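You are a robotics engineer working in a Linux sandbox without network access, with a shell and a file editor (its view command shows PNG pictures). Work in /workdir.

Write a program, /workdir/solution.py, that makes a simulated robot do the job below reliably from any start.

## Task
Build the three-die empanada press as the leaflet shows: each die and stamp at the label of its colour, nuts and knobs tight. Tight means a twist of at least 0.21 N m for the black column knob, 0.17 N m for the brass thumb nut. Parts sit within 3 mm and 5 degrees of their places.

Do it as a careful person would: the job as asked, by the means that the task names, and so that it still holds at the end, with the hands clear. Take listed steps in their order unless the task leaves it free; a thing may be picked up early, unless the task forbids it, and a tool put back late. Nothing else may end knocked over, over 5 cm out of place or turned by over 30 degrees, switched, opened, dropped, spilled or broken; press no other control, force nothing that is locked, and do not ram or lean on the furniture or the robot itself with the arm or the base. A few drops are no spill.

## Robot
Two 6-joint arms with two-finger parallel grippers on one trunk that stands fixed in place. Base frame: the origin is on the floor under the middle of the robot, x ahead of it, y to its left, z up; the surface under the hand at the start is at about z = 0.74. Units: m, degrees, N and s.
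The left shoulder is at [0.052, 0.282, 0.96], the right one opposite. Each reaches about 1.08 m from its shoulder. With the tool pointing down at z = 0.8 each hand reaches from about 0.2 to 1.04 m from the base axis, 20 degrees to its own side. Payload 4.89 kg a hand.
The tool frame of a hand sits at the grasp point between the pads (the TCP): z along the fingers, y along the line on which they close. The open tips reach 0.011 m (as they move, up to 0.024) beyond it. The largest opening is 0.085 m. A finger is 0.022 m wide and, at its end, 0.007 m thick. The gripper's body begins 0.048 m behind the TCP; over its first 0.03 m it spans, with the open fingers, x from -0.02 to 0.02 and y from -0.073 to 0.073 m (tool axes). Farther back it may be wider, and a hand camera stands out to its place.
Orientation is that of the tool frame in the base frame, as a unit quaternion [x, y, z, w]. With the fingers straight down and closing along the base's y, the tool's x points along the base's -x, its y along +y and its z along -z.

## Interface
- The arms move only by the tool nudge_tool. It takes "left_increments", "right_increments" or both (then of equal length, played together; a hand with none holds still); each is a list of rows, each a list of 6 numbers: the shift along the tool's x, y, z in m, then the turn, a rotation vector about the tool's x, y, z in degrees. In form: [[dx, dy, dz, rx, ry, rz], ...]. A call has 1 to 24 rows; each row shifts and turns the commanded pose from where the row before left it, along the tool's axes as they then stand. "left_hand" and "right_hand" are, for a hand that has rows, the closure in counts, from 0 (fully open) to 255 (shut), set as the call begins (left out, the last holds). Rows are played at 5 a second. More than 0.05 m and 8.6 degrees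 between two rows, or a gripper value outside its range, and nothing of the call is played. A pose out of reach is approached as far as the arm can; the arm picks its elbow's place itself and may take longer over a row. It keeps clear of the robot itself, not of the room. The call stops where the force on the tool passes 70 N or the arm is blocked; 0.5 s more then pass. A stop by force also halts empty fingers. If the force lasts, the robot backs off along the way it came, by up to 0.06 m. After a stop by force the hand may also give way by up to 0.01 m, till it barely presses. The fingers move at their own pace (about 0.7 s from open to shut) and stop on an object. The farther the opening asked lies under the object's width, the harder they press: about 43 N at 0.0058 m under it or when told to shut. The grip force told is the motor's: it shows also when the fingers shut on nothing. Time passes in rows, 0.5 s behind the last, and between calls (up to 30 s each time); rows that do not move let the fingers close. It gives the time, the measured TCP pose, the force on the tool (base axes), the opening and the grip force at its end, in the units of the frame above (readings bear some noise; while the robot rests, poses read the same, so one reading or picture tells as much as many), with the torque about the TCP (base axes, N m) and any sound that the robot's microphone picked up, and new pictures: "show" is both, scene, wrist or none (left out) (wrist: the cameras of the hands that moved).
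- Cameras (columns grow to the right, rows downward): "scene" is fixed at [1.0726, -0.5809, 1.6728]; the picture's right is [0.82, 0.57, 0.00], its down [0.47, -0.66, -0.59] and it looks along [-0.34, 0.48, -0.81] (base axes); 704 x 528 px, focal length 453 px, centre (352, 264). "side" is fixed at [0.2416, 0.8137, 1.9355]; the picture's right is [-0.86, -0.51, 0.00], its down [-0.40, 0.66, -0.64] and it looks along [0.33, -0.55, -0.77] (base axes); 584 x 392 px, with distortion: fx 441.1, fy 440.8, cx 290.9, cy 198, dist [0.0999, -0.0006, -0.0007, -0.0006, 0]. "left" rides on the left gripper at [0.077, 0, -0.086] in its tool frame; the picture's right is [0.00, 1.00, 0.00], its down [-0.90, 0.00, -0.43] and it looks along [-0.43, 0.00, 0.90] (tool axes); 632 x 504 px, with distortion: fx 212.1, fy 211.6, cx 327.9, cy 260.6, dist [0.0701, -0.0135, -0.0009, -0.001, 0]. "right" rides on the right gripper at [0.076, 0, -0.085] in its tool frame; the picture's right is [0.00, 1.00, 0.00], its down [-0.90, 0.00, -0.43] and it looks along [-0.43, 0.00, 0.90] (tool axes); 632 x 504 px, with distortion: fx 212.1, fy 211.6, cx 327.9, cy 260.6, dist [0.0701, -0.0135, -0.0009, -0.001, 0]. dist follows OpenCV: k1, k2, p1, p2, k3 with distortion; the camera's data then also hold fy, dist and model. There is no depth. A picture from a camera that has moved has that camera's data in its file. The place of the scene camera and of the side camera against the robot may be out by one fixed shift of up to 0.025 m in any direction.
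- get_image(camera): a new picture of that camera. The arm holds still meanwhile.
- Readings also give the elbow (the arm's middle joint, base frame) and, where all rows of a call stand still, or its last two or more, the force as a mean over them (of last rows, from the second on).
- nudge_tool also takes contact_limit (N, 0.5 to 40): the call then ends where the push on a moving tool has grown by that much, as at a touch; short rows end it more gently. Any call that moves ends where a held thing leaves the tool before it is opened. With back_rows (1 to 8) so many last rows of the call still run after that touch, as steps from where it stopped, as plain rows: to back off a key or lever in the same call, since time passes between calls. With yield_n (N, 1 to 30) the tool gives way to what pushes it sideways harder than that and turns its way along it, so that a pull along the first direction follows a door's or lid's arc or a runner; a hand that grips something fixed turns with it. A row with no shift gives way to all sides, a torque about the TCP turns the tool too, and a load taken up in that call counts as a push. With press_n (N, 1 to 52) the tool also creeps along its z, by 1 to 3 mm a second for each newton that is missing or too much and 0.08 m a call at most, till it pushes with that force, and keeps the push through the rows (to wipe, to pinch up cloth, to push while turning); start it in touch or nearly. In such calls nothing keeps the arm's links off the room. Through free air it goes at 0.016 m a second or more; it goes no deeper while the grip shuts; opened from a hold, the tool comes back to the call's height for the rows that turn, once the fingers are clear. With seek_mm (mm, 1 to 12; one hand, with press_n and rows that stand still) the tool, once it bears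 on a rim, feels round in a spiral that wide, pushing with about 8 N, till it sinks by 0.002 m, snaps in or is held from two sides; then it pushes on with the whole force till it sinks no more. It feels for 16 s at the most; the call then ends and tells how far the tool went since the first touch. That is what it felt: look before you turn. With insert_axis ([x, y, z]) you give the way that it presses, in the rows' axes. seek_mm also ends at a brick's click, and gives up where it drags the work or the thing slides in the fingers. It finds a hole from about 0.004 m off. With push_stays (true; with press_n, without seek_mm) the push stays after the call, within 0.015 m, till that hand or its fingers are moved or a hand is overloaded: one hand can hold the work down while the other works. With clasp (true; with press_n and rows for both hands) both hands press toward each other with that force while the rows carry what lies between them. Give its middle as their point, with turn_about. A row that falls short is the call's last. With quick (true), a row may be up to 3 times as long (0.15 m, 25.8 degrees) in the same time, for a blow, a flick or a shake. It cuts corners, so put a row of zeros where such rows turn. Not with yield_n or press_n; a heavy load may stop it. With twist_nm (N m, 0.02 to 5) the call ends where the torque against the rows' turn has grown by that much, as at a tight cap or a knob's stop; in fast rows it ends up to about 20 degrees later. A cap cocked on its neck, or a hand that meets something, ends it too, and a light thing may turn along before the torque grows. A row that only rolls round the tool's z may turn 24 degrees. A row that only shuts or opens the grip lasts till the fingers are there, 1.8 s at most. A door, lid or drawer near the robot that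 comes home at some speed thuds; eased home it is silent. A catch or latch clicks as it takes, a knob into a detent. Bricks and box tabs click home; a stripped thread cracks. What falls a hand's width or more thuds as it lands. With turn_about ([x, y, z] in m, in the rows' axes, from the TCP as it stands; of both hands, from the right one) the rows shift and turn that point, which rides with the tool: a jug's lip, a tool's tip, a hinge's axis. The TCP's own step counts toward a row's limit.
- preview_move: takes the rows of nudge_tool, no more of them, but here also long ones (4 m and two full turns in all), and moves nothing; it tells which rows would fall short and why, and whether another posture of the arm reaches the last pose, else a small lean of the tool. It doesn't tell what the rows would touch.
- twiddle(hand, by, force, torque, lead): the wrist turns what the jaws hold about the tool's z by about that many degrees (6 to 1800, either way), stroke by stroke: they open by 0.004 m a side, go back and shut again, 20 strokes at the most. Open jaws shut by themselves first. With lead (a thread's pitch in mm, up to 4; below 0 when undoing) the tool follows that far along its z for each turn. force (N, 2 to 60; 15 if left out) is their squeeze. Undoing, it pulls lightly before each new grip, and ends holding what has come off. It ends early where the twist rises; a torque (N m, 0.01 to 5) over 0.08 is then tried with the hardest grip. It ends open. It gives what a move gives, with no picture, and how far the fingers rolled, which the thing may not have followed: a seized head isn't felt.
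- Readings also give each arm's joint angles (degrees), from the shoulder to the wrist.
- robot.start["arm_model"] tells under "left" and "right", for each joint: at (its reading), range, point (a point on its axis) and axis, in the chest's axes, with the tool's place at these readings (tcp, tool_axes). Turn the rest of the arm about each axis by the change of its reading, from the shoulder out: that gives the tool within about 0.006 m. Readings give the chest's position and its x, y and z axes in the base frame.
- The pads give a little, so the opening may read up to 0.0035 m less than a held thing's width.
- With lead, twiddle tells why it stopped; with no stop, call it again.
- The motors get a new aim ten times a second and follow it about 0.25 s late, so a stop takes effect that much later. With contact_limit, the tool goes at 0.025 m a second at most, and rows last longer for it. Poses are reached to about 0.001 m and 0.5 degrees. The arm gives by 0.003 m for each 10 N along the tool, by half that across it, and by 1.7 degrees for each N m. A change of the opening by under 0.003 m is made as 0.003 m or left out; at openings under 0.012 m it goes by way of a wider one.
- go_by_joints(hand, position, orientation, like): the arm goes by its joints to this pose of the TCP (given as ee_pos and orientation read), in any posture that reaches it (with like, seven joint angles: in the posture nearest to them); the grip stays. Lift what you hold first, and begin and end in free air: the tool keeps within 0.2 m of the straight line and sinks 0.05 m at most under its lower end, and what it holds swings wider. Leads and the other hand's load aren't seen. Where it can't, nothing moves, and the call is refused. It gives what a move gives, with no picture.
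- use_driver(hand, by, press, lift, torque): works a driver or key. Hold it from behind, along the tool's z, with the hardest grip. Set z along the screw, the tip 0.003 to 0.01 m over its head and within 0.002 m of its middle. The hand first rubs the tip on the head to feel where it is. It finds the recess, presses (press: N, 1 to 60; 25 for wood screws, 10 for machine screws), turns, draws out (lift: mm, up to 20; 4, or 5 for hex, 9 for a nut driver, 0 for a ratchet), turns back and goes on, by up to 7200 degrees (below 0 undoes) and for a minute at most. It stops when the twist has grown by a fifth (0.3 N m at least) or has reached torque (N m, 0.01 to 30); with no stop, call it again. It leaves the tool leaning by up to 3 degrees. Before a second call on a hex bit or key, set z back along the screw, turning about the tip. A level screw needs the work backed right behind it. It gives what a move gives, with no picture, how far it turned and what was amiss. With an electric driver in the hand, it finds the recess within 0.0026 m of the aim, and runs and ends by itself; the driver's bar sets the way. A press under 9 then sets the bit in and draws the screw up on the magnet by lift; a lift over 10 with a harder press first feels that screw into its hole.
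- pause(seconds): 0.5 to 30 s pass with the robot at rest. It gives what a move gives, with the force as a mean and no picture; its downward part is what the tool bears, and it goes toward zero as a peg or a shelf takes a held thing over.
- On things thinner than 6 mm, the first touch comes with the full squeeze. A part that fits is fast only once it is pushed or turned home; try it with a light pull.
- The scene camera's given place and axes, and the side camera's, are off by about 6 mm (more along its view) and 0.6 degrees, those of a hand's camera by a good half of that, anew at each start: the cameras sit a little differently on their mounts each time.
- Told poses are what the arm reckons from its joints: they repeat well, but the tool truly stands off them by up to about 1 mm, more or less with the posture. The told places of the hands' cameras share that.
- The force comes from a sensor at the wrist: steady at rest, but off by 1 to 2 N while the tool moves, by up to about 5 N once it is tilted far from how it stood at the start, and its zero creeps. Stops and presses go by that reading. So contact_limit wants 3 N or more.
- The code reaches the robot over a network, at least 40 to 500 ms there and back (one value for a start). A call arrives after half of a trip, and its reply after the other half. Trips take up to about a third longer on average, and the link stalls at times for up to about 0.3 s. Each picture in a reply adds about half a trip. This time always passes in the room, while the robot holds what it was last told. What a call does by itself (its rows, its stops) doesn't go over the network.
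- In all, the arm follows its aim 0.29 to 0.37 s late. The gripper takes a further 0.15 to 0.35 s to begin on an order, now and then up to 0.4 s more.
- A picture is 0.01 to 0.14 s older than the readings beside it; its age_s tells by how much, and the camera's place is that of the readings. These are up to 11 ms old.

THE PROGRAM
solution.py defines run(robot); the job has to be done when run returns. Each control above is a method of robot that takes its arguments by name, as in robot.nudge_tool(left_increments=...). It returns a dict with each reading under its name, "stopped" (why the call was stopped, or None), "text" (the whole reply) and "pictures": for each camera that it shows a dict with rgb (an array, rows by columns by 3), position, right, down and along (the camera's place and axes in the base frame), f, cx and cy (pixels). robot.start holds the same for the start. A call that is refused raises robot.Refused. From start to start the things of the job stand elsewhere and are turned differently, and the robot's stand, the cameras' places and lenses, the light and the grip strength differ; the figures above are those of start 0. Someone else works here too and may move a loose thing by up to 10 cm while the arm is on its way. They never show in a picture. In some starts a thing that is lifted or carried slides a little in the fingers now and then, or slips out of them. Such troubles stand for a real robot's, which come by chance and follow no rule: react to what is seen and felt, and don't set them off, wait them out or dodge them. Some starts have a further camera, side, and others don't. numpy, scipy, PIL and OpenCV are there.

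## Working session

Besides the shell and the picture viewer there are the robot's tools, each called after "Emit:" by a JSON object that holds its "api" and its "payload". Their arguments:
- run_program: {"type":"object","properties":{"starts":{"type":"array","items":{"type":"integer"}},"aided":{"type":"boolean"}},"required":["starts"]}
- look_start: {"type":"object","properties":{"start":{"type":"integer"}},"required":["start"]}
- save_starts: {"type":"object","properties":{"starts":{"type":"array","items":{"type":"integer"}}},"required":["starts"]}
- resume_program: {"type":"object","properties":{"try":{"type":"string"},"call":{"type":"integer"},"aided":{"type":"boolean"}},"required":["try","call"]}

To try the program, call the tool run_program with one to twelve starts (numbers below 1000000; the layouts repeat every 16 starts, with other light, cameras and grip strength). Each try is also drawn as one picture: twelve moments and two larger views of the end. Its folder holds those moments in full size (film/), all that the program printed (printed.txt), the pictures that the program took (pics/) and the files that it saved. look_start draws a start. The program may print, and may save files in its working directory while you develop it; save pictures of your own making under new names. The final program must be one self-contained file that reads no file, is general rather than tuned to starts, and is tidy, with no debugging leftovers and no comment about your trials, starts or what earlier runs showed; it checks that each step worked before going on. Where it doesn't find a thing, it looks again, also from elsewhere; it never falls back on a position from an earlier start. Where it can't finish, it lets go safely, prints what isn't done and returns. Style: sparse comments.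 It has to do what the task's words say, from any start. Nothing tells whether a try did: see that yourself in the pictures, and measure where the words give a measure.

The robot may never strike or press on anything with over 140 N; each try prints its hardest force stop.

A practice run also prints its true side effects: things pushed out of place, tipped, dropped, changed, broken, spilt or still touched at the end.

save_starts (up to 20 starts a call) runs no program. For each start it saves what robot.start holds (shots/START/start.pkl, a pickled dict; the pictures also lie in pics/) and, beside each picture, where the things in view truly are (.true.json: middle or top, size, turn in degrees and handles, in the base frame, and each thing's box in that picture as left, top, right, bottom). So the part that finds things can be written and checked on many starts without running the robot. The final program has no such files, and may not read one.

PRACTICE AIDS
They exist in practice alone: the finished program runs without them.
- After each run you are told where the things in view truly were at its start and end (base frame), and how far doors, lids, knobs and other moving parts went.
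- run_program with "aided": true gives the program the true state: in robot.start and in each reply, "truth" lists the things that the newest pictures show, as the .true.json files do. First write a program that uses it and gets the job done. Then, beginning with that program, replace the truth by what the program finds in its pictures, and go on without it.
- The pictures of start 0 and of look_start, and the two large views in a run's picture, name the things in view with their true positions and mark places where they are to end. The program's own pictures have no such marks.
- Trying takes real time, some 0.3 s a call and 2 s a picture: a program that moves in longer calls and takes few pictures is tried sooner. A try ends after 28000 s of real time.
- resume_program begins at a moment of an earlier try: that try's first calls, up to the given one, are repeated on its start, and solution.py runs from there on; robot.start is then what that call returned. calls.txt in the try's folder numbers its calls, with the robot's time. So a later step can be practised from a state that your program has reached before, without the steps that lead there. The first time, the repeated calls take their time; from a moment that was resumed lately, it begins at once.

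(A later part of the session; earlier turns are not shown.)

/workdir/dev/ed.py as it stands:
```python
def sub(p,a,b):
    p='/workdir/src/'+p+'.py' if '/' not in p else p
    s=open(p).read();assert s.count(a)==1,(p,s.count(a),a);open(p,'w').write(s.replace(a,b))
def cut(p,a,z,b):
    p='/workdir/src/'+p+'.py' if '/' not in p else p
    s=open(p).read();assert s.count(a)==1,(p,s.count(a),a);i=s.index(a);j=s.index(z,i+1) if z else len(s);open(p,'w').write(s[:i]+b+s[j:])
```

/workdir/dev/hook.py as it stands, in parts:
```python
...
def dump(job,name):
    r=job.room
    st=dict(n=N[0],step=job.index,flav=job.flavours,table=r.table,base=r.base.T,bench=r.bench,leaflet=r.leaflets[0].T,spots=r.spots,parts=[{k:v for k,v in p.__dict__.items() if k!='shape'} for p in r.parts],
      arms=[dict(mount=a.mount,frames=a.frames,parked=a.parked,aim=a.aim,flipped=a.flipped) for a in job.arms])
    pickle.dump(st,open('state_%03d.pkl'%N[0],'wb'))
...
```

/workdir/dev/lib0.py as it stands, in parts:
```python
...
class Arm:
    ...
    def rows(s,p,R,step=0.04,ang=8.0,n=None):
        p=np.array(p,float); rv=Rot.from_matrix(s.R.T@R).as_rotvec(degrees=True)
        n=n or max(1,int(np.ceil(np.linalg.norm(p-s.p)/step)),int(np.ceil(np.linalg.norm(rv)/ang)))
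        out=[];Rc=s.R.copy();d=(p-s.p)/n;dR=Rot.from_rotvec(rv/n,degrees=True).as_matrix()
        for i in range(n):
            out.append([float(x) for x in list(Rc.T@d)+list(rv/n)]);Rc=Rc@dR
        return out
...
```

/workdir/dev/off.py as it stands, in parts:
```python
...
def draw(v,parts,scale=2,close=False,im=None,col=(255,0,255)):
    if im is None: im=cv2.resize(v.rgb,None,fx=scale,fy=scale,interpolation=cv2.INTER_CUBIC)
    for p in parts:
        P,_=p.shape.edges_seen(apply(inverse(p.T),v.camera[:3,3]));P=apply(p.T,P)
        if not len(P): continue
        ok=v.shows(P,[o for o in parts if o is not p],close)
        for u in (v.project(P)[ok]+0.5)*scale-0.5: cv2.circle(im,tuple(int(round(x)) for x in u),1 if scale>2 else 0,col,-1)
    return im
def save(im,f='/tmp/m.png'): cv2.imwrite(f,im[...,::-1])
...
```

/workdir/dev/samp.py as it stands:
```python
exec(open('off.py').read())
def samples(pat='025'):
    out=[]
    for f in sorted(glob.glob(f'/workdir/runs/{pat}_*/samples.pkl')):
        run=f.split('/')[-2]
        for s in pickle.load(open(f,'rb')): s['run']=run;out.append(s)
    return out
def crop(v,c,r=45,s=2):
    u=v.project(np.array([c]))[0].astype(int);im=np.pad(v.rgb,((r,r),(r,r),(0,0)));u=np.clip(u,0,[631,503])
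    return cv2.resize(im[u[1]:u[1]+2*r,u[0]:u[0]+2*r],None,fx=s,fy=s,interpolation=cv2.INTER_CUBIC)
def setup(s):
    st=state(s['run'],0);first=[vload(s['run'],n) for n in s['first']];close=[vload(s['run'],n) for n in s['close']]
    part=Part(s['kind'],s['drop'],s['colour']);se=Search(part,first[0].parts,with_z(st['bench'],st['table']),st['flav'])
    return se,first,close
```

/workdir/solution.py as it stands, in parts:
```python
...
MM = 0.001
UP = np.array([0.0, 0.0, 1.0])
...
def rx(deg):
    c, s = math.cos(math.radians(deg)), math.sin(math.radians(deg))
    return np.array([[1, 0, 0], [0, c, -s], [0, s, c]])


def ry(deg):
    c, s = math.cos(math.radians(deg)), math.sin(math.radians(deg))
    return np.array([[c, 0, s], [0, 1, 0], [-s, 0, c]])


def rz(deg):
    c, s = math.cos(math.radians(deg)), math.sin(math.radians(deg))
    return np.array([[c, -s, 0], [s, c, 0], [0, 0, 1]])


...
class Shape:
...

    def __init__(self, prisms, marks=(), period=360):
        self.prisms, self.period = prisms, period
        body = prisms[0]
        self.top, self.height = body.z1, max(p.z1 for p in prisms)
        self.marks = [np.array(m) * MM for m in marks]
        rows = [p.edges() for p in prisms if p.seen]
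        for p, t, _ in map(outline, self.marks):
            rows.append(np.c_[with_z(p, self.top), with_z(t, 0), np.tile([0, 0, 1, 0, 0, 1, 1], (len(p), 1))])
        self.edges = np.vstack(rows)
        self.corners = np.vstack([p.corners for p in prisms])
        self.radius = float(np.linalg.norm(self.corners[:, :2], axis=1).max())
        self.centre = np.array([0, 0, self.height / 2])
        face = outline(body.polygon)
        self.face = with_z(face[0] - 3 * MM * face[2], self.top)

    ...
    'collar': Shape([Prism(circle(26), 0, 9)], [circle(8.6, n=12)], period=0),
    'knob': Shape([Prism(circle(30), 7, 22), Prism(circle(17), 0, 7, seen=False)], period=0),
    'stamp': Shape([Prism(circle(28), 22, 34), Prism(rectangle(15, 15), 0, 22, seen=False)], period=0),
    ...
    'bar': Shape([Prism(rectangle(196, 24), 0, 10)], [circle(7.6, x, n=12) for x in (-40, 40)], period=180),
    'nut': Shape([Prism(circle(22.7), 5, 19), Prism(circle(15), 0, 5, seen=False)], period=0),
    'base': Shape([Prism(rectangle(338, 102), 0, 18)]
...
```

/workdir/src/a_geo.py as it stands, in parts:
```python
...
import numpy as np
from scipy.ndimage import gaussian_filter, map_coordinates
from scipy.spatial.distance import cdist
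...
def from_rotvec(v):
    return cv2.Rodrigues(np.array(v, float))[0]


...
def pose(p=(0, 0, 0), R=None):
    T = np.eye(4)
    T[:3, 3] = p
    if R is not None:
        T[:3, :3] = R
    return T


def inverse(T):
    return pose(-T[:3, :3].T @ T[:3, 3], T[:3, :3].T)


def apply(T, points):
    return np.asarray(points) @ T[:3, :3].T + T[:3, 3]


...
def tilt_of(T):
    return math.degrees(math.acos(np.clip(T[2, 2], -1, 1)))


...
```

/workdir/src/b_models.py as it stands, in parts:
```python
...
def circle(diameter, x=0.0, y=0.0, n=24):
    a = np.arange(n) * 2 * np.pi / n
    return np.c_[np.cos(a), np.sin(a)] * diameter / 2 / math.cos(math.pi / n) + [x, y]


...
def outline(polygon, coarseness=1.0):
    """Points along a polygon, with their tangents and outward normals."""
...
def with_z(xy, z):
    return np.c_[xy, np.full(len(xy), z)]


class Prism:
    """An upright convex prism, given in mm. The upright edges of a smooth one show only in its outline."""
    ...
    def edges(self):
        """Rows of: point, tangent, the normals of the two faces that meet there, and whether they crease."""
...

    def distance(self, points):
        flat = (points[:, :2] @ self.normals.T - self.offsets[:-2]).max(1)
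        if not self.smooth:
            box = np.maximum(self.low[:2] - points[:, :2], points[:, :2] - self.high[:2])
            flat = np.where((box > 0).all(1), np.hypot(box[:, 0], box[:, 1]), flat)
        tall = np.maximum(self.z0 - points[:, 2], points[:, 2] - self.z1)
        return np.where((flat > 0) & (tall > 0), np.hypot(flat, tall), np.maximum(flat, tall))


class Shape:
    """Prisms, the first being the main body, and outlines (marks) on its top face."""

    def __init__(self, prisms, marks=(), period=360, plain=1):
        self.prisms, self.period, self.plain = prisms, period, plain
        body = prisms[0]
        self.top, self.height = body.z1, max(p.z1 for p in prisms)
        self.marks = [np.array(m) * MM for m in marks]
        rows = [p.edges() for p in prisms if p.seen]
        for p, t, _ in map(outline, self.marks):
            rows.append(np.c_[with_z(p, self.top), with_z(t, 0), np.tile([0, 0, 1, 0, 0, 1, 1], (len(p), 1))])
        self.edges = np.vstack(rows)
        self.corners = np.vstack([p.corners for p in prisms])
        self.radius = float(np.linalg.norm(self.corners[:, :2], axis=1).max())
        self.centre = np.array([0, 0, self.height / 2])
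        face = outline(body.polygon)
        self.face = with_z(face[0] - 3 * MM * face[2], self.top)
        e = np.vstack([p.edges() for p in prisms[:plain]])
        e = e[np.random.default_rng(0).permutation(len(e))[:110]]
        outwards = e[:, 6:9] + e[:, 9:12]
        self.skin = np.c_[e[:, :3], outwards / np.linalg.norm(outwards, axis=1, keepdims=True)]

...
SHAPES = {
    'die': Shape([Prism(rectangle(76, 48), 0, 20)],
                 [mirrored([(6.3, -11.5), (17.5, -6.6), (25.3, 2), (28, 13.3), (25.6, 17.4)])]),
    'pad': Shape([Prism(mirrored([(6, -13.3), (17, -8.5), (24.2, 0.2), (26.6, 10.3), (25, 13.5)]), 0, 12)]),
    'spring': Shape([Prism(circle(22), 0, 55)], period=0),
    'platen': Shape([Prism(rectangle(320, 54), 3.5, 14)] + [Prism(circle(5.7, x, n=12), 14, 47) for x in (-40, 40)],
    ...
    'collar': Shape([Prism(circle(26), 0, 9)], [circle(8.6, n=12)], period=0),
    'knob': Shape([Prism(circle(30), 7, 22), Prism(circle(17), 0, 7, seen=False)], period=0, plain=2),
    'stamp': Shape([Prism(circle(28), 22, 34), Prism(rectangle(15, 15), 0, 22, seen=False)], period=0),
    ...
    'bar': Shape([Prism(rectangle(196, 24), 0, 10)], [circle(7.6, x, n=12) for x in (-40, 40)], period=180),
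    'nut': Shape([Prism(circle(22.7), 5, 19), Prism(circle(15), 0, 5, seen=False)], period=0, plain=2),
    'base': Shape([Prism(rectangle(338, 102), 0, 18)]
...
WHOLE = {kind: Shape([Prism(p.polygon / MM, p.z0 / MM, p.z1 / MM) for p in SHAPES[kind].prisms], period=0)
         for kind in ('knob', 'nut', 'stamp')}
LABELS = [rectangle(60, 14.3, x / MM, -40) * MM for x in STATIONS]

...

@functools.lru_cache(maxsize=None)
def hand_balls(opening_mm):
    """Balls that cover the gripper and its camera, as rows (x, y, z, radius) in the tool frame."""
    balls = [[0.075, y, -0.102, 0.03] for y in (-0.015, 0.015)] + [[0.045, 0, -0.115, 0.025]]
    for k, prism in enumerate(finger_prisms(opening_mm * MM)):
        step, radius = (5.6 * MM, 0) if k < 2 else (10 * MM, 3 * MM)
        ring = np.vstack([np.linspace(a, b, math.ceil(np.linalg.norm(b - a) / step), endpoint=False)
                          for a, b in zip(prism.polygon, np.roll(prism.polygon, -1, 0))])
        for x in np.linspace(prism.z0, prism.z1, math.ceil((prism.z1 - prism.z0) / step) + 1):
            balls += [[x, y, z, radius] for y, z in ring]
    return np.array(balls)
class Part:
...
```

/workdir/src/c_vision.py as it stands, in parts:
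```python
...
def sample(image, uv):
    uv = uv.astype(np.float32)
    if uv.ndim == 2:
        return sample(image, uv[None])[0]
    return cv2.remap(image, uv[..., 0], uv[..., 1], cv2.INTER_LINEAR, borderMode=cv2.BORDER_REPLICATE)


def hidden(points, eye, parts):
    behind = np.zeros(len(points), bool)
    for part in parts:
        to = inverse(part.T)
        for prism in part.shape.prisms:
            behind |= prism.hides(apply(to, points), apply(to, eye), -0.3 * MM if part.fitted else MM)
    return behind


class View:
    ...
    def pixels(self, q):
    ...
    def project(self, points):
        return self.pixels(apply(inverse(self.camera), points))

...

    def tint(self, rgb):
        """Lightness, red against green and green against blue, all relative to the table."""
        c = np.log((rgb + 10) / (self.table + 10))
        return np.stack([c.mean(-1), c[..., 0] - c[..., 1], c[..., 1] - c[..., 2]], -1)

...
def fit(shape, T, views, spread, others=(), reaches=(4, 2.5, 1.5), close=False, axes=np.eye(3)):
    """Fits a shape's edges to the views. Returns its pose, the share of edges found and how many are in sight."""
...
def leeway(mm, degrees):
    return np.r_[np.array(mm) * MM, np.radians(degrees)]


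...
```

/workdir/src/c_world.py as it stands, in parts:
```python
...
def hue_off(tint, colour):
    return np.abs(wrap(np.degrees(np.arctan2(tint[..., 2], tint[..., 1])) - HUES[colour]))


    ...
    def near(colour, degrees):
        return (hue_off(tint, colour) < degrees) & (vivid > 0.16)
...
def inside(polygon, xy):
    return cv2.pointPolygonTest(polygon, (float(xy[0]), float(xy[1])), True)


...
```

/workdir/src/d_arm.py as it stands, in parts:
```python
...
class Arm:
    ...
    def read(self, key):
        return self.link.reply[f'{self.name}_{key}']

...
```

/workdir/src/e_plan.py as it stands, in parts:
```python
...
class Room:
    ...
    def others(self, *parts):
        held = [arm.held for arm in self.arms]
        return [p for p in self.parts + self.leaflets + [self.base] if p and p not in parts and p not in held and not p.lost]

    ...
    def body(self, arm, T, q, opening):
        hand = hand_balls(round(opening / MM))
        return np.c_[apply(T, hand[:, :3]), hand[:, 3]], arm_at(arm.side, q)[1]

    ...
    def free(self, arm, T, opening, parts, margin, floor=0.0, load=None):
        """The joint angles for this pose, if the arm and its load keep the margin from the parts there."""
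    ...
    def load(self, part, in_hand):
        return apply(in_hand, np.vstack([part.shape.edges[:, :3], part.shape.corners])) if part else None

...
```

```bash
cd /workdir; cat > src/c_x_strays.py <<'E'


# ---------------------------------------------------------------- finding a part that may lie any way up

# What the prisms of a part look like, where that is not its flavour's colour.
LOOKS = {'collar': ['orange'], 'nut': ['yellow', 'yellow'], 'bar': ['blue'], 'pad': ['white'], 'spring': ['dark'],
         'knob': ['dark', 'yellow'], 'platen': ['white'], 'base': ['teal']}
# The tilts at which a part comes to rest on a level top.
RESTS = {'knob': (0, 47.5, 90, 180), 'nut': (0, 50, 90, 180), 'stamp': (0, 74, 180), 'die': (0, 90, 180)}
REVERSIBLE = ('spring', 'collar', 'pad', 'bar')


def ramp(value, none, full):
    return np.clip((value - none) / (full - none), 0, 1)


def looks(part):
    return [part.colour] if part.colour else LOOKS.get(part.kind, [])


def likeness(tint, look):
    light, vivid = tint[..., 0], np.hypot(tint[..., 1], tint[..., 2])
    if look == 'white':
        return ramp(vivid, 0.32, 0.24) * ramp(tint[..., 1] + tint[..., 2], 0.06, 0.13) * ramp(light, -0.75, -0.5)
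    if look == 'dark':
        return ramp(light, -0.3, -0.6) * ramp(vivid, 0.36, 0.26)
    if look == 'blue':
        return ramp(hue_off(tint, look), 60, 40) * ramp(vivid, 0.1, 0.2)
    return ramp(hue_off(tint, look), 26, 17) * ramp(vivid, 0.2, 0.4)


def grown(mask, pixels):
    return cv2.dilate(np.float32(mask), np.ones((2 * pixels + 1,) * 2, np.uint8))


def depth_in(parts, points):
    return -min(prism.distance(apply(inverse(p.T), points)).min() for p in parts for prism in p.shape.prisms)


def canonical(kind, T):
    """The same pose with a reversible part the right way up, and a round one's y axis level."""
    shape = SHAPES[kind]
    if kind in REVERSIBLE and T[2, 2] < 0:
        T = T @ pose(UP * shape.height, ry(180))
    if not shape.period:
        T = pose(T[:3, 3], rz(math.degrees(math.atan2(T[1, 2], T[0, 2]))) @ ry(tilt_of(T)))
    return T


def attitudes(kind):
    """Orientations to try for a part: those in which it rests on a level top, and some in which it leans."""
    shape = SHAPES[kind]
    if not shape.period:
        return np.array([rz(yaw) @ ry(tilt) for tilt in {25, 60, *RESTS.get(kind, (0, 90))}
                         for yaw in (range(0, 360, 20) if tilt % 180 else [0])])
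    faces = [np.eye(3), rx(90), rx(-90), ry(90), rx(30), rx(-30), ry(25), ry(-25)] + [rx(180)] * (kind == 'die')
    return np.array([rz(yaw) @ face for face in faces for yaw in np.arange(0, shape.period, 0.5 / shape.radius)])


class Evidence:
    """What one view says about a part: which pixels look like it, and which of them the known parts explain."""

    def __init__(self, view, part, known, room):
        self.view, tint = view, view.tint(view.image)
        self.likes = {look: np.float32(likeness(tint, look)) for look in looks(part)}
        self.like = self.likes[looks(part)[0]]
        if part.kind == 'spring':
            self.like[:] = cv2.morphologyEx(self.like, cv2.MORPH_CLOSE, cv2.getStructuringElement(cv2.MORPH_ELLIPSE, (11, 11)))
        if part.kind == 'knob':
            self.likes['yellow'] *= cv2.blur(self.like, (31, 31)) > 0.2
            self.like = np.maximum(self.like, grown(self.likes['yellow'], 1))
        self.range, alike = np.full(view.free.shape, np.inf, np.float32), np.zeros(view.free.shape, bool)
        for other in known:
            for prism, look in itertools.zip_longest(other.shape.prisms, looks(other)):
                depth = view.depth(prism, other.T)
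                same = look == looks(part)[0] or look is None and (other.kind == 'leaflet' or looks(part)[0] in ('dark', 'white'))
                alike[depth < self.range] = same
                self.range = np.minimum(self.range, depth)
        for label, flavour in zip(LABELS, room.flavours):
            if flavour == looks(part)[0]:
                alike |= view.depth(Prism(label / MM, 18, 19), room.base.T) < self.range
        off_table = np.isinf(np.minimum(self.range, view.depth(Prism(room.bench / MM, -1, 0), pose(UP * room.table))))
        self.telling = view.free * (1 - 0.8 * grown(alike | off_table, 2) * (self.like > 0.3))

    def at(self, points):
        """How much an image of points looks like the part, and what weight that has."""
        q = cv2.transform(np.float32(points), np.float32(inverse(self.view.camera)[:3]))
        uv = self.view.pixels(q)
        in_front = np.linalg.norm(q, axis=-1) < sample(np.minimum(self.range, 9), uv) + 3 * MM
        return sample(self.like, uv), sample(self.telling, uv) * in_front

    def overlap(self, part, T):
        """For each of the part's looks: the areas that its picture at this pose shares with, and covers with, it."""
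        depths = np.array([self.view.depth(prism, T) for prism in part.shape.prisms])
        nearest = depths.min(0)
        around = grown(np.isfinite(nearest), 5) * self.telling * ~(self.range < np.minimum(nearest, nearest.min() + 0.02) - 3 * MM)
        areas = []
        for look, like in self.likes.items():
            mask = np.any([np.isfinite(d) & (d == nearest) for d, own in zip(depths, looks(part)) if own == look], 0)
            areas.append([(np.minimum(like, mask) * around).sum(), (np.maximum(like, mask) * around).sum()])
        return np.array(areas)


class Search:
    """Looks for one part among the known ones, by its colour and its edges in several views at once."""

    def __init__(self, part, room):
        self.part, self.room, self.known = part, room, room.others(part)
        self.shape, self.evidence = WHOLE.get(part.kind, part.shape), {}

    def study(self, views):
        for view in views:
            if view not in self.evidence:
                self.evidence[view] = Evidence(view, self.part, self.known, self.room)
        return [self.evidence[view] for view in views]

    def agreement(self, views, points):
        """How well the views agree that the points lie in the part."""
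        likes, weights = np.array([evidence.at(points) for evidence in self.study(views)]).swapaxes(0, 1)
        total = weights.sum(0)
        return ((likes * weights).sum(0) / (total + 0.15)) ** 3 * ramp(total, 1.0, 1.6)

    def spots(self, views, low, high, count):
        """Where the part may be, best first."""
        cell, found = 3 * MM, []
        xs, ys = (np.arange(a, b, cell) for a, b in zip(low, high))
        for z in np.arange(6, 125, 7) * MM:
            points = np.stack(np.broadcast_arrays(xs[None], ys[:, None], self.room.table + z), -1)
            agreed = self.agreement(views, points)
            merit = cv2.GaussianBlur(agreed, (0, 0), 5.5 * MM / cell)
            merit -= 0.8 * cv2.GaussianBlur(agreed, (0, 0), (min(self.shape.radius, 0.04) + 0.016) / cell)
            peaks = (merit >= grown(merit, 2)) & (merit > 0.1)
            found += zip(merit[peaks] - 0.5 * z, points[peaks])
        chosen = []
        for merit, point in sorted(found, key=lambda f: -f[0]):
            if len(chosen) < count and all(np.linalg.norm(point - c[1]) > 0.025 + self.shape.radius for c in chosen):
                if inside(self.room.bench, point) > -0.01 and depth_in(self.known, [point]) < 3 * MM:
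                    chosen.append((merit, point))
        return chosen

    def seeds(self, views, near):
        """Poses in which the part fills the space that the views leave for it."""
        shape, table, skin = self.shape, self.room.table, self.part.shape.skin
        cell, reach = 1.5 * MM + shape.radius / 60, shape.radius * (2 if shape.period else 1) + shape.height / 2 + 0.015
        low = np.r_[near[:2] - reach, max(table, near[2] - 0.05)]
        grid = np.stack(np.meshgrid(*map(np.arange, low, near + [reach, reach, 0.05], [cell] * 3), indexing='ij'), -1)
        hull = self.agreement(views, grid.reshape(len(grid), -1, 3)).reshape(grid.shape[:3])
        signs, middle = np.repeat([1 / len(skin), -0.6 / len(skin)], len(skin)), skin[:, :3].mean(0)
        probes = np.vstack([skin[:, :3] - 2 * MM * skin[:, 3:], skin[:, :3] + 3 * MM * skin[:, 3:]]) - middle

        def merit(R, p):
            at = np.einsum('nij,mj->nmi', R, probes) + p[:, None]
            values = map_coordinates(hull, ((at - low) / cell).reshape(-1, 3).T, order=1).reshape(at.shape[:2])
            return values @ signs - 30 * np.maximum(table - (R[:, 2] @ (shape.corners - middle).T).min(1) - p[:, 2], 0)

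        smooth = gaussian_filter(hull, 6 * MM / cell)
        patches = label_patches(smooth > 0.55 * smooth.max())[0]
        core = patches == patches.flat[(smooth * np.exp(-((grid - near) ** 2).sum(-1) / reach ** 2)).argmax()]
        R = attitudes(self.part.kind)
        p = np.tile(grid[core].mean(0), (len(R), 1))
        dice, values = np.random.default_rng(0), merit(R, p)
        for spread in np.geomspace(1, 0.12, 60):
            turns = Rotation.from_rotvec(dice.normal(0, spread * min(0.03, MM / shape.radius), p.shape))
            other = turns.as_matrix() @ R, p + dice.normal(0, 3 * MM * spread, p.shape)
            trial = merit(*other)
            better = trial > values
            R[better], p[better], values[better] = other[0][better], other[1][better], trial[better]
        best = np.argsort(-values)[:12 if shape.radius > 0.02 or self.part.kind == 'spring' else 40]
        return [canonical(self.part.kind, pose(p[k] - R[k] @ middle, R[k])) for k in best]

    def rate(self, views, T, share):
        both, either = sum(evidence.overlap(self.part, T) for evidence in self.study(views)).T
        overlap = (both + 0.02 * either.sum() * (np.arange(len(both)) > 0)) / (either + 0.02 * either.sum() + 1)
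        corners = apply(T, self.shape.edges[:, :3])
        sunk = max(self.room.table - corners[:, 2].min(), depth_in(self.known, corners))
        resting = min(abs(tilt_of(T) - tilt) for tilt in RESTS.get(self.part.kind, (0, 90))) < 6
        return share + overlap.mean() + 0.1 * resting - 0.2 * ramp(abs(sunk), 2 * MM, 6 * MM), share, overlap, sunk

    def identify(self, views, near, guesses=()):
        """The best pose near a spot, and its merit."""
        seeds = [*guesses, *self.seeds(views, near)]
        if self.part.kind == 'stamp':
            seeds += [T @ pose(R=rz(a)) for T in seeds if abs(T[2, 2]) > 0.9 for a in (30, 60)]
        spread, fits = leeway((3, 3, 3), (8, 8, 8)), []
        for T, share, _ in sorted((fit(self.shape, T, views, spread, self.known, (5, 3)) for T in seeds), key=lambda f: -f[1]):
            if len(fits) < 8 and all(np.abs(T - other)[:3, [0, 2] if self.shape.period else 2].max() > 0.15 for other, _ in fits):
                fits.append((T, fit(self.shape, T, views, spread, self.known, (3, 2, 1.5))))
        return sorted(((*self.rate(views, T, share), canonical(self.part.kind, T)) for _, (T, share, _) in fits), key=lambda r: -r[0])
E
cat > /tmp/e.py <<'E'
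exec(open('dev/ed.py').read())
sub('a_geo',"import gaussian_filter, map_coordinates","import gaussian_filter, label as label_patches, map_coordinates")
sub('b_models',"Prism(circle(17), 0, 7, seen=False)], period=0, plain=2)","Prism(circle(17), 0, 7, seen=False)], period=0)")
sub('b_models',"Prism(circle(15), 0, 5, seen=False)], period=0, plain=2)","Prism(circle(15), 0, 5, seen=False)], period=0)")
sub('b_models',"marks=(), period=360, plain=1):\n        self.prisms, self.period, self.plain = prisms, period, plain","marks=(), period=360):\n        self.prisms, self.period = prisms, period")
sub('b_models',"e = np.vstack([p.edges() for p in prisms[:plain]])","e = body.edges()")
sub('b_models',"""    def distance(self, points):""","""    def ranges(self, eye, rays):
        \"\"\"How far the rays go from the eye before they meet this prism.\"\"\"
        rate = rays @ np.float32(self.planes.T)
        t = np.float32(self.offsets - self.planes @ eye) / np.where(np.abs(rate) < 1e-9, 1e-9, rate)
        enter = np.where(rate < 0, t, 0).max(-1)
        return np.where(np.where(rate >= 0, t, 9).min(-1) > enter, enter, np.inf)

    def distance(self, points):""")
sub('c_vision',"""    def tint(self, rgb):""","""    def depth(self, prism, T):
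        \"\"\"The range to a prism in every pixel.\"\"\"
        to = inverse(T) @ self.camera
        rays = pixel_rays(self.free.shape, (*self.focal, *self.middle), tuple(self.dist))
        depth, window = np.full(self.free.shape, np.inf, np.float32), np.s_[:, :]
        q = apply(inverse(to), prism.corners)
        if np.ptp(prism.corners, axis=0).max() < 0.1:
            uv = self.pixels(q)
            (x0, y0), (x1, y1) = (np.int32(np.clip(u, 0, 9999)) for u in (uv.min(0) - 5, uv.max(0) + 6))
            window = np.s_[y0:y1, x0:x1]
        if q[:, 2].max() > 0:
            depth[window] = prism.ranges(to[:3, 3], rays[window] @ np.float32(to[:3, :3].T))
        return depth

    def tint(self, rgb):""")
sub('c_vision',"""def hidden(points""","""@functools.lru_cache(maxsize=None)
def pixel_rays(size, lens, dist):
    fx, fy, cx, cy = lens
    uv = np.float32(np.indices(size)[::-1].reshape(2, -1).T)
    xy = cv2.undistortPoints(uv[:, None], np.array([[fx, 0, cx], [0, fy, cy], [0, 0, 1]]), np.array(dist, float))
    rays = with_z(xy[:, 0], 1).reshape(*size, 3)
    return np.float32(rays / np.linalg.norm(rays, axis=2, keepdims=True))


def hidden(points""")
s=open('dev/samp.py').read()
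s=s.replace("se=Search(part,first[0].parts,with_z(st['bench'],st['table']),st['flav'])","se=Search(part,fakeroom(st,first[0].parts))")
s+='''
def fakeroom(st,parts):
    import types
    return types.SimpleNamespace(others=lambda *p:parts,bench=st['bench'],table=st['table'],flavours=st['flav'],base=Part('base',st['base']))
'''
open('dev/samp.py','w').write(s)
E
python3 /tmp/e.py; cd dev; cat > t_id.py <<'E'
exec(open('samp.py').read())
S=samples();out={};np.random.seed(0)
ks=[k for k,s in enumerate(S) if s['close'] and s['kind']!='platen' and (len(sys.argv)<3 or s['kind'] in sys.argv[2:])]
for k in ks[int(sys.argv[1])::2]:
    s=S[k];t=s['truth']
    t0=time.time();se,first,close=setup(s);c=s['drop'][:2,3]
    sp=se.spots(first,c-0.25,c+0.25,3);tc=np.array(t['centre'])
    r=se.identify(close,tc+np.random.normal(0,0.003,3));out[k]=r
    m,sh,ov,su,T=r[0];alt=[x for x in r if x[-1][:3,2]@T[:3,2]<0.85 and x[-1][:3,2]@T[:3,2]>(-0.85 if s['kind'] in REVERSIBLE else -2)]
    err=np.round((apply(T,se.shape.centre)-tc)/MM).astype(int)
    ok=t['tilt'] is not None and np.abs(err).max()<=2 and abs(tilt_of(T)-(t['tilt'] if s['kind'] not in REVERSIBLE else min(t['tilt'],180-t['tilt'])))<5 and sp and np.linalg.norm(sp[0][1]-tc)<0.02+se.shape.radius and (not alt or m-alt[0][0]>0.15)
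    if ok: print('ok',s['kind'],k,'%.2f'%m);continue
    print('%2d %-6s spots %-18s tilt %4s/%3.0f err %s m %.2f sh %.2f ov %s sunk %.0f'%(k,s['kind'],' '.join('%.2f:%d'%(m,np.linalg.norm(p-tc)/MM) for m,p in sp[:2]),t['tilt'],tilt_of(T),err,m,sh,ov.round(2),su/MM),'| %.0f %.2f'%(tilt_of(alt[0][-1]),alt[0][0]) if alt else '','%.0fs'%(time.time()-t0),flush=True)
pickle.dump(out,open('/tmp/id%s.pkl'%sys.argv[1],'wb'))
E
cat > t_id.sh <<'E'
export OMP_NUM_THREADS=1 OPENBLAS_NUM_THREADS=1; (python3 t_id.py 0 "$@" >/tmp/d1 2>&1 & python3 t_id.py 1 "$@" >/tmp/d2 2>&1; wait); cat /tmp/d1 /tmp/d2 | grep -v ^ok | sort -k2,2 -k1,1n; cat /tmp/d1 /tmp/d2 | grep ^ok | sort -k2,2 -k4,4n | awk '{a[$2]=a[$2]" "$4} END{for(k in a) print k,a[k]}'
E
bash t_id.sh
```

```text
44 bar    spots 0.77:82 0.77:80    tilt    0/  0 err [-4 47  0] m 1.24 sh 0.46 ov [0.68] sunk 0 | 84 0.86 8s
75 bar    spots 0.76:83 0.76:81    tilt    0/  0 err [-2  6  0] m 1.55 sh 0.63 ov [0.83] sunk 0 | 85 0.99 6s
67 collar spots 0.74:174 0.73:2    tilt    0/  0 err [0 1 1] m 1.93 sh 0.92 ov [0.91] sunk -0  7s
 2 knob   spots 0.75:0 0.36:257    tilt None/  0 err [-3  2  5] m 1.54 sh 0.75 ov [0.73 0.65] sunk -0 | 48 1.04 3s
14 knob   spots 0.72:22 0.39:130   tilt None/179 err [-22   3   6] m 1.26 sh 0.59 ov [0.57 0.59] sunk -1 | 2 0.73 5s
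24 knob   spots 0.75:0 0.37:331    tilt None/  1 err [ 0 -1 -2] m 1.68 sh 0.82 ov [0.81 0.72] sunk -0 | 53 0.99 4s
39 knob   spots 0.72:0 0.32:159    tilt None/  0 err [-2  4  4] m 1.60 sh 0.80 ov [0.79 0.62] sunk 1 | 52 0.97 5s
47 knob   spots 0.75:6 0.57:199    tilt None/ 90 err [ 4 -1 10] m 1.52 sh 0.68 ov [0.72 0.76] sunk -1 | 44 0.96 6s
55 knob   spots 0.74:10 0.20:119   tilt None/180 err [7 7 6] m 1.46 sh 0.68 ov [0.77 0.59] sunk -1 | 1 1.00 7s
63 knob   spots 0.75:16 0.41:32    tilt   90/  7 err [  2   4 -15] m 0.76 sh 0.51 ov [0.48 0.41] sunk 9 | 84 0.65 7s
66 knob   spots 0.75:0 0.31:229    tilt None/  0 err [ 0 -1 -2] m 1.73 sh 0.79 ov [0.8  0.86] sunk -0 | 53 0.98 7s
 3 nut    spots 0.71:3 0.10:48     tilt None/179 err [-2 -1  4] m 1.57 sh 0.70 ov [0.78] sunk -0 | 3 1.47 4s
11 nut    spots 0.54:0 0.51:173    tilt None/ 68 err [ 2 -1 -7] m 1.34 sh 0.83 ov [0.66] sunk 5 | 55 1.25 4s
19 nut    spots 0.53:72 0.43:339   tilt None/ 93 err [ -1 -12   4] m 0.63 sh 0.51 ov [0.2] sunk 6 | 89 0.55 5s
25 nut    spots 0.63:133 0.16:134  tilt None/ 91 err [ 2 13  7] m 0.66 sh 0.39 ov [0.21] sunk 3 | 53 0.58 7s
33 nut    spots 0.63:0             tilt None/ 92 err [-2 -1 -1] m 1.52 sh 0.65 ov [0.77] sunk -0 | 48 1.33 5s
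36 nut    spots 0.64:0 0.34:297    tilt None/  3 err [-1 -1  4] m 1.25 sh 0.81 ov [0.35] sunk 0 | 45 0.95 5s
40 nut    spots 0.66:0             tilt None/ 91 err [ 2  1 -2] m 1.55 sh 0.59 ov [0.85] sunk 0 | 95 1.36 5s
48 nut    spots 0.48:275 0.34:60   tilt None/ 90 err [-1 -4 -4] m 0.63 sh 0.49 ov [0.24] sunk 9 | 90 0.53 6s
56 nut    spots 0.68:0 0.61:173    tilt None/ 91 err [-2  1  0] m 1.54 sh 0.60 ov [0.84] sunk -1 | 50 1.31 6s
59 nut    spots 0.60:8             tilt None/ 92 err [-1  4  5] m 1.47 sh 0.57 ov [0.8] sunk 1 | 3 1.35 5s
64 nut    spots 0.66:0 0.34:200    tilt None/ 92 err [ 0  0 -1] m 1.60 sh 0.63 ov [0.87] sunk -0 | 90 1.39 6s
71 nut    spots 0.69:0 0.20:200    tilt None/ 44 err [ 0  2 -1] m 1.59 sh 0.73 ov [0.87] sunk -0 | 44 1.39 5s
74 nut    spots 0.39:307 0.09:311  tilt None/ 90 err [-2 14 -3] m 0.58 sh 0.46 ov [0.22] sunk 9 | 45 0.55 7s
79 nut    spots 0.65:2 0.32:210    tilt None/ 89 err [-1  1  0] m 1.56 sh 0.59 ov [0.88] sunk 0 | 51 1.44 5s
82 nut    spots 0.23:490 0.21:129  tilt None/ 85 err [2 2 7] m 0.48 sh 0.48 ov [0.1] sunk 8 | 50 0.45 5s
52 pad    spots 0.10:255           tilt    0/  0 err [-1 -1 -2] m 1.57 sh 0.80 ov [0.67] sunk 1  4s
37 spring spots 0.66:11 0.49:82    tilt   90/ 87 err [ 1  0 -6] m 1.23 sh 0.58 ov [0.75] sunk 7 | 60 0.93 5s
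53 spring spots 0.68:18 0.66:21    tilt   72/ 86 err [-17 -10  -6] m 0.84 sh 0.38 ov [0.57] sunk 9 | 23 0.83 4s
31 stamp  spots 0.63:12            tilt   83/ 78 err [ 1 -1 -1] m 1.36 sh 0.46 ov [0.8] sunk 0 | 93 1.10 5s
pad  1.31 1.47 1.51 1.53 1.56 1.62 1.64 1.68
knob  1.33 1.41 1.45 1.51 1.51 1.52 1.52 1.54 1.55
spring  1.30 1.31 1.42 1.46 1.47 1.47 1.52 1.58 1.64
stamp  1.51 1.53 1.56 1.58 1.59 1.61 1.62 1.63 1.64 1.68 1.68 1.68 1.68 1.68 1.68 1.69 1.70 1.71 1.72 1.76
collar  1.81 1.82 1.89 1.90 1.91 1.95
```

```bash
cd /workdir/dev; cat > t_show.py <<'E'
exec(open('samp.py').read())
S=samples();R={**pickle.load(open('/tmp/id0.pkl','rb')),**pickle.load(open('/tmp/id1.pkl','rb'))};ims=[]
for k in map(int,sys.argv[1:]):
    s=S[k];se,first,close=setup(s);T=R[k][0][-1];p=Part(s['kind'],T);p.shape=se.shape
    for v in (close+close)[:5]:
        im=draw(v,[p],3);u=np.clip(v.project(np.array([s['truth']['centre']]))[0].astype(int),32,[600,472]);ims.append(im[(u[1]-32)*3:(u[1]+32)*3,(u[0]-32)*3:(u[0]+32)*3])
save(grid(ims,10))
E
python3 t_show.py 3 59 79 71 36 63 37 53 70 10
```

```text
(no output)
```

View /tmp/m.png

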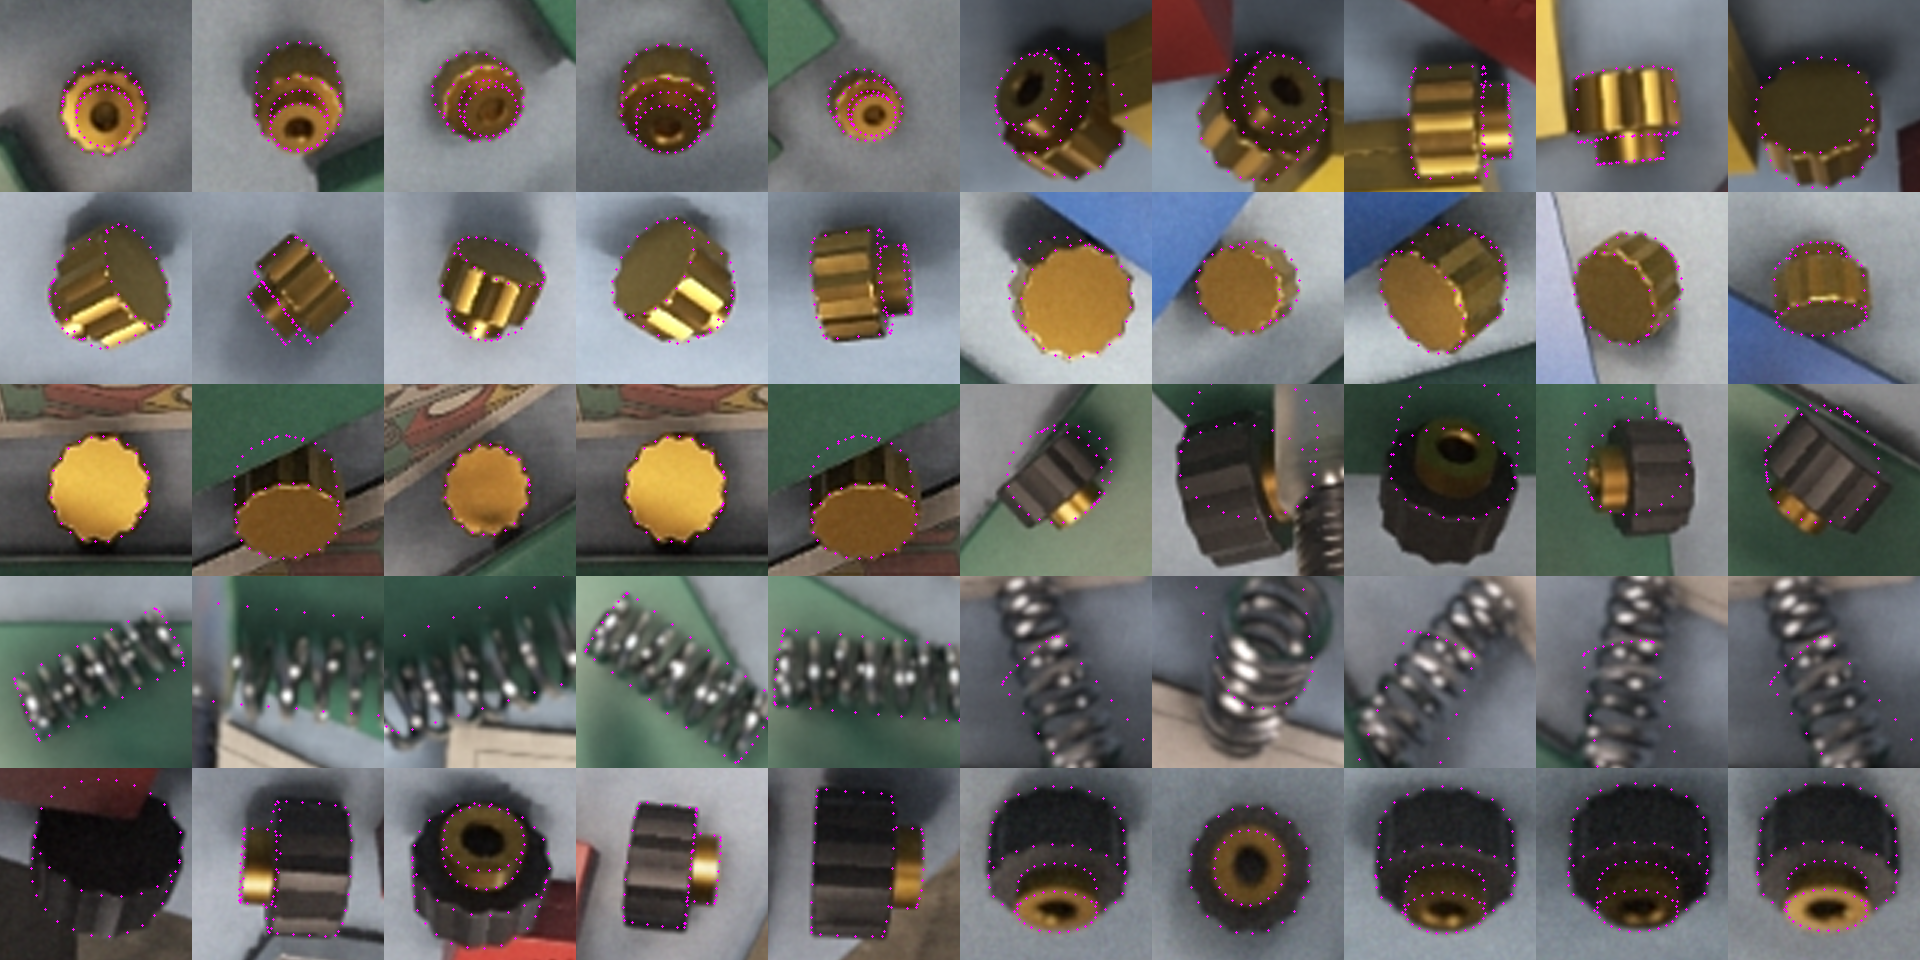

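```bash
cd /workdir; cat > /tmp/e.py <<'E'
exec(open('dev/ed.py').read())
sub('b_models',"marks=(), period=360):\n","marks=(), period=360, bore=None):\n")
sub('b_models',"""        self.edges = np.vstack(rows)
""","""        if bore:
            p, t, _ = outline(circle(bore, n=20) * MM)
            rows.append(np.c_[with_z(p, 0), with_z(t, 0), np.tile([0, 0, -1, 0, 0, -1, 1], (len(p), 1))])
        self.edges = np.vstack(rows)
""")
cut('b_models',"WHOLE = ","LABELS = ","""# Parts whose underside shows when they have tipped over.
WHOLE = {kind: Shape([Prism(p.polygon / MM, p.z0 / MM, p.z1 / MM) for p in SHAPES[kind].prisms], period=0, bore=bore)
         for kind, bore in (('knob', 7.6), ('nut', 6), ('stamp', None))}
""")
sub('c_x_strays',"return ramp(light, -0.3, -0.6) * ramp(vivid, 0.36, 0.26)","return ramp(light, -0.3, -0.6) * ramp(vivid, 0.36, 0.26) * ramp(tint[..., 1], -0.12, -0.04)")
sub('c_x_strays',"""        signs, middle =""","""        smooth = gaussian_filter(hull, 6 * MM / cell)
        for other in self.known:
            if depth_in([other], [near]) > -1.5 * reach:
                points = apply(inverse(other.T), grid.reshape(-1, 3))
                hull.flat[np.any([prism.distance(points) < 0 for prism in other.shape.prisms], 0)] = -1
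        signs, middle =""")
sub('c_x_strays',"""        smooth = gaussian_filter(hull, 6 * MM / cell)
        patches""","        patches")
sub('c_x_strays',"""            return values @ signs - 30""","""            values[:, len(skin):].clip(0, None, values[:, len(skin):])
            return values @ signs - 30""")
sub('c_x_strays',"""        spread, fits = leeway""","""        if self.part.kind == 'bar':
            seeds = [T @ pose([x, 0, 0]) for T in seeds[:len(guesses) + 2] for x in np.arange(-60, 61, 6) * MM]
        spread, fits = leeway""")
E
python3 /tmp/e.py; cd dev; bash t_id.sh | cut -c1-150
```

```text
67 collar spots 0.74:174 0.73:2    tilt    0/  0 err [0 1 1] m 1.93 sh 0.92 ov [0.91] sunk -0  7s
 2 knob   spots 0.75:0 0.36:257    tilt None/  0 err [-3  2  5] m 1.56 sh 0.77 ov [0.73 0.66] sunk -0 | 47 1.06 5s
14 knob   spots 0.72:22 0.39:130   tilt None/179 err [-22   3   6] m 1.23 sh 0.56 ov [0.57 0.59] sunk -0 | 2 0.73 7s
24 knob   spots 0.75:0 0.34:139    tilt None/  1 err [ 0 -1 -2] m 1.68 sh 0.82 ov [0.81 0.72] sunk -0 | 50 1.00 7s
39 knob   spots 0.72:0 0.30:157    tilt None/  0 err [-2  4  4] m 1.60 sh 0.80 ov [0.79 0.62] sunk 1 | 52 0.93 7s
47 knob   spots 0.75:6 0.56:199    tilt None/ 90 err [ 4 -1 10] m 1.49 sh 0.65 ov [0.71 0.76] sunk -1 | 2 0.93 6s
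55 knob   spots 0.74:10 0.20:119   tilt None/180 err [7 7 6] m 1.43 sh 0.65 ov [0.77 0.59] sunk -1 | 1 1.00 7s
66 knob   spots 0.75:0 0.28:265    tilt None/  0 err [ 0 -1 -2] m 1.73 sh 0.79 ov [0.8  0.86] sunk -0 | 51 0.95 7s
 3 nut    spots 0.71:3 0.10:48     tilt None/179 err [-2  0  3] m 1.57 sh 0.70 ov [0.77] sunk 0 | 3 1.47 6s
11 nut    spots 0.54:0 0.51:173    tilt None/ 50 err [-2 -2 12] m 0.56 sh 0.24 ov [0.22] sunk 2 | 53 0.54 6s
19 nut    spots 0.53:72 0.43:339   tilt None/ 89 err [-1 -9  8] m 0.68 sh 0.43 ov [0.15] sunk 1 | 46 0.61 8s
25 nut    spots 0.63:133 0.16:134  tilt None/ 47 err [3 6 8] m 0.65 sh 0.38 ov [0.17] sunk 2 | 85 0.60 7s
33 nut    spots 0.63:0             tilt None/ 92 err [-2 -1 -1] m 1.52 sh 0.65 ov [0.77] sunk -1 | 48 1.33 7s
36 nut    spots 0.64:0 0.34:297    tilt None/  3 err [-1 -1  4] m 1.25 sh 0.81 ov [0.35] sunk 0 | 45 0.95 4s
40 nut    spots 0.66:0             tilt None/ 91 err [ 2  1 -2] m 1.58 sh 0.63 ov [0.85] sunk 0 | 85 1.35 7s
48 nut    spots 0.48:275 0.34:60   tilt None/ 92 err [4 8 8] m 0.72 sh 0.43 ov [0.19] sunk 1 | 85 0.67 6s
56 nut    spots 0.68:0 0.61:173    tilt None/ 92 err [-2  1  0] m 1.56 sh 0.62 ov [0.84] sunk -1 | 92 1.30 5s
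59 nut    spots 0.60:8             tilt None/ 92 err [-1  4  5] m 1.51 sh 0.61 ov [0.8] sunk 0 | 45 1.31 6s
64 nut    spots 0.66:0 0.34:200    tilt None/ 92 err [ 0  1 -1] m 1.61 sh 0.65 ov [0.86] sunk -0 | 94 1.39 7s
71 nut    spots 0.69:0 0.20:200    tilt None/ 44 err [ 0  2 -1] m 1.59 sh 0.72 ov [0.87] sunk -0 | 44 1.39 5s
74 nut    spots 0.39:307 0.09:311  tilt None/ 90 err [-2 10  8] m 0.68 sh 0.41 ov [0.16] sunk 2 | 89 0.64 7s
79 nut    spots 0.65:2 0.32:210    tilt None/ 89 err [-1  1  0] m 1.56 sh 0.59 ov [0.88] sunk 1 | 90 1.45 4s
82 nut    spots 0.23:490 0.21:129  tilt None/ 91 err [-1  2  8] m 0.59 sh 0.47 ov [0.09] sunk 3 | 86 0.54 4s
52 pad    spots 0.10:255           tilt    0/  0 err [-1 -1 -2] m 1.57 sh 0.80 ov [0.67] sunk 1  6s
37 spring spots 0.60:12 0.26:27    tilt   90/ 89 err [ 4  1 -2] m 1.16 sh 0.42 ov [0.68] sunk 3 | 57 0.91 5s
53 spring spots 0.68:11 0.13:276   tilt   72/ 90 err [-2  1 -7] m 1.18 sh 0.52 ov [0.55] sunk 0 | 4 0.95 5s
pad  1.31 1.47 1.51 1.53 1.56 1.62 1.64 1.70
knob  1.17 1.35 1.37 1.41 1.43 1.43 1.45 1.47 1.49 1.54
spring  1.32 1.34 1.41 1.47 1.48 1.48 1.51 1.51 1.62
stamp  1.35 1.51 1.53 1.56 1.57 1.59 1.61 1.62 1.63 1.64 1.68 1.68 1.68 1.68 1.68 1.68 1.69 1.70 1.71 1.72 1.76
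collar  1.81 1.82 1.89 1.90 1.91 1.95
bar  1.78 1.83
```

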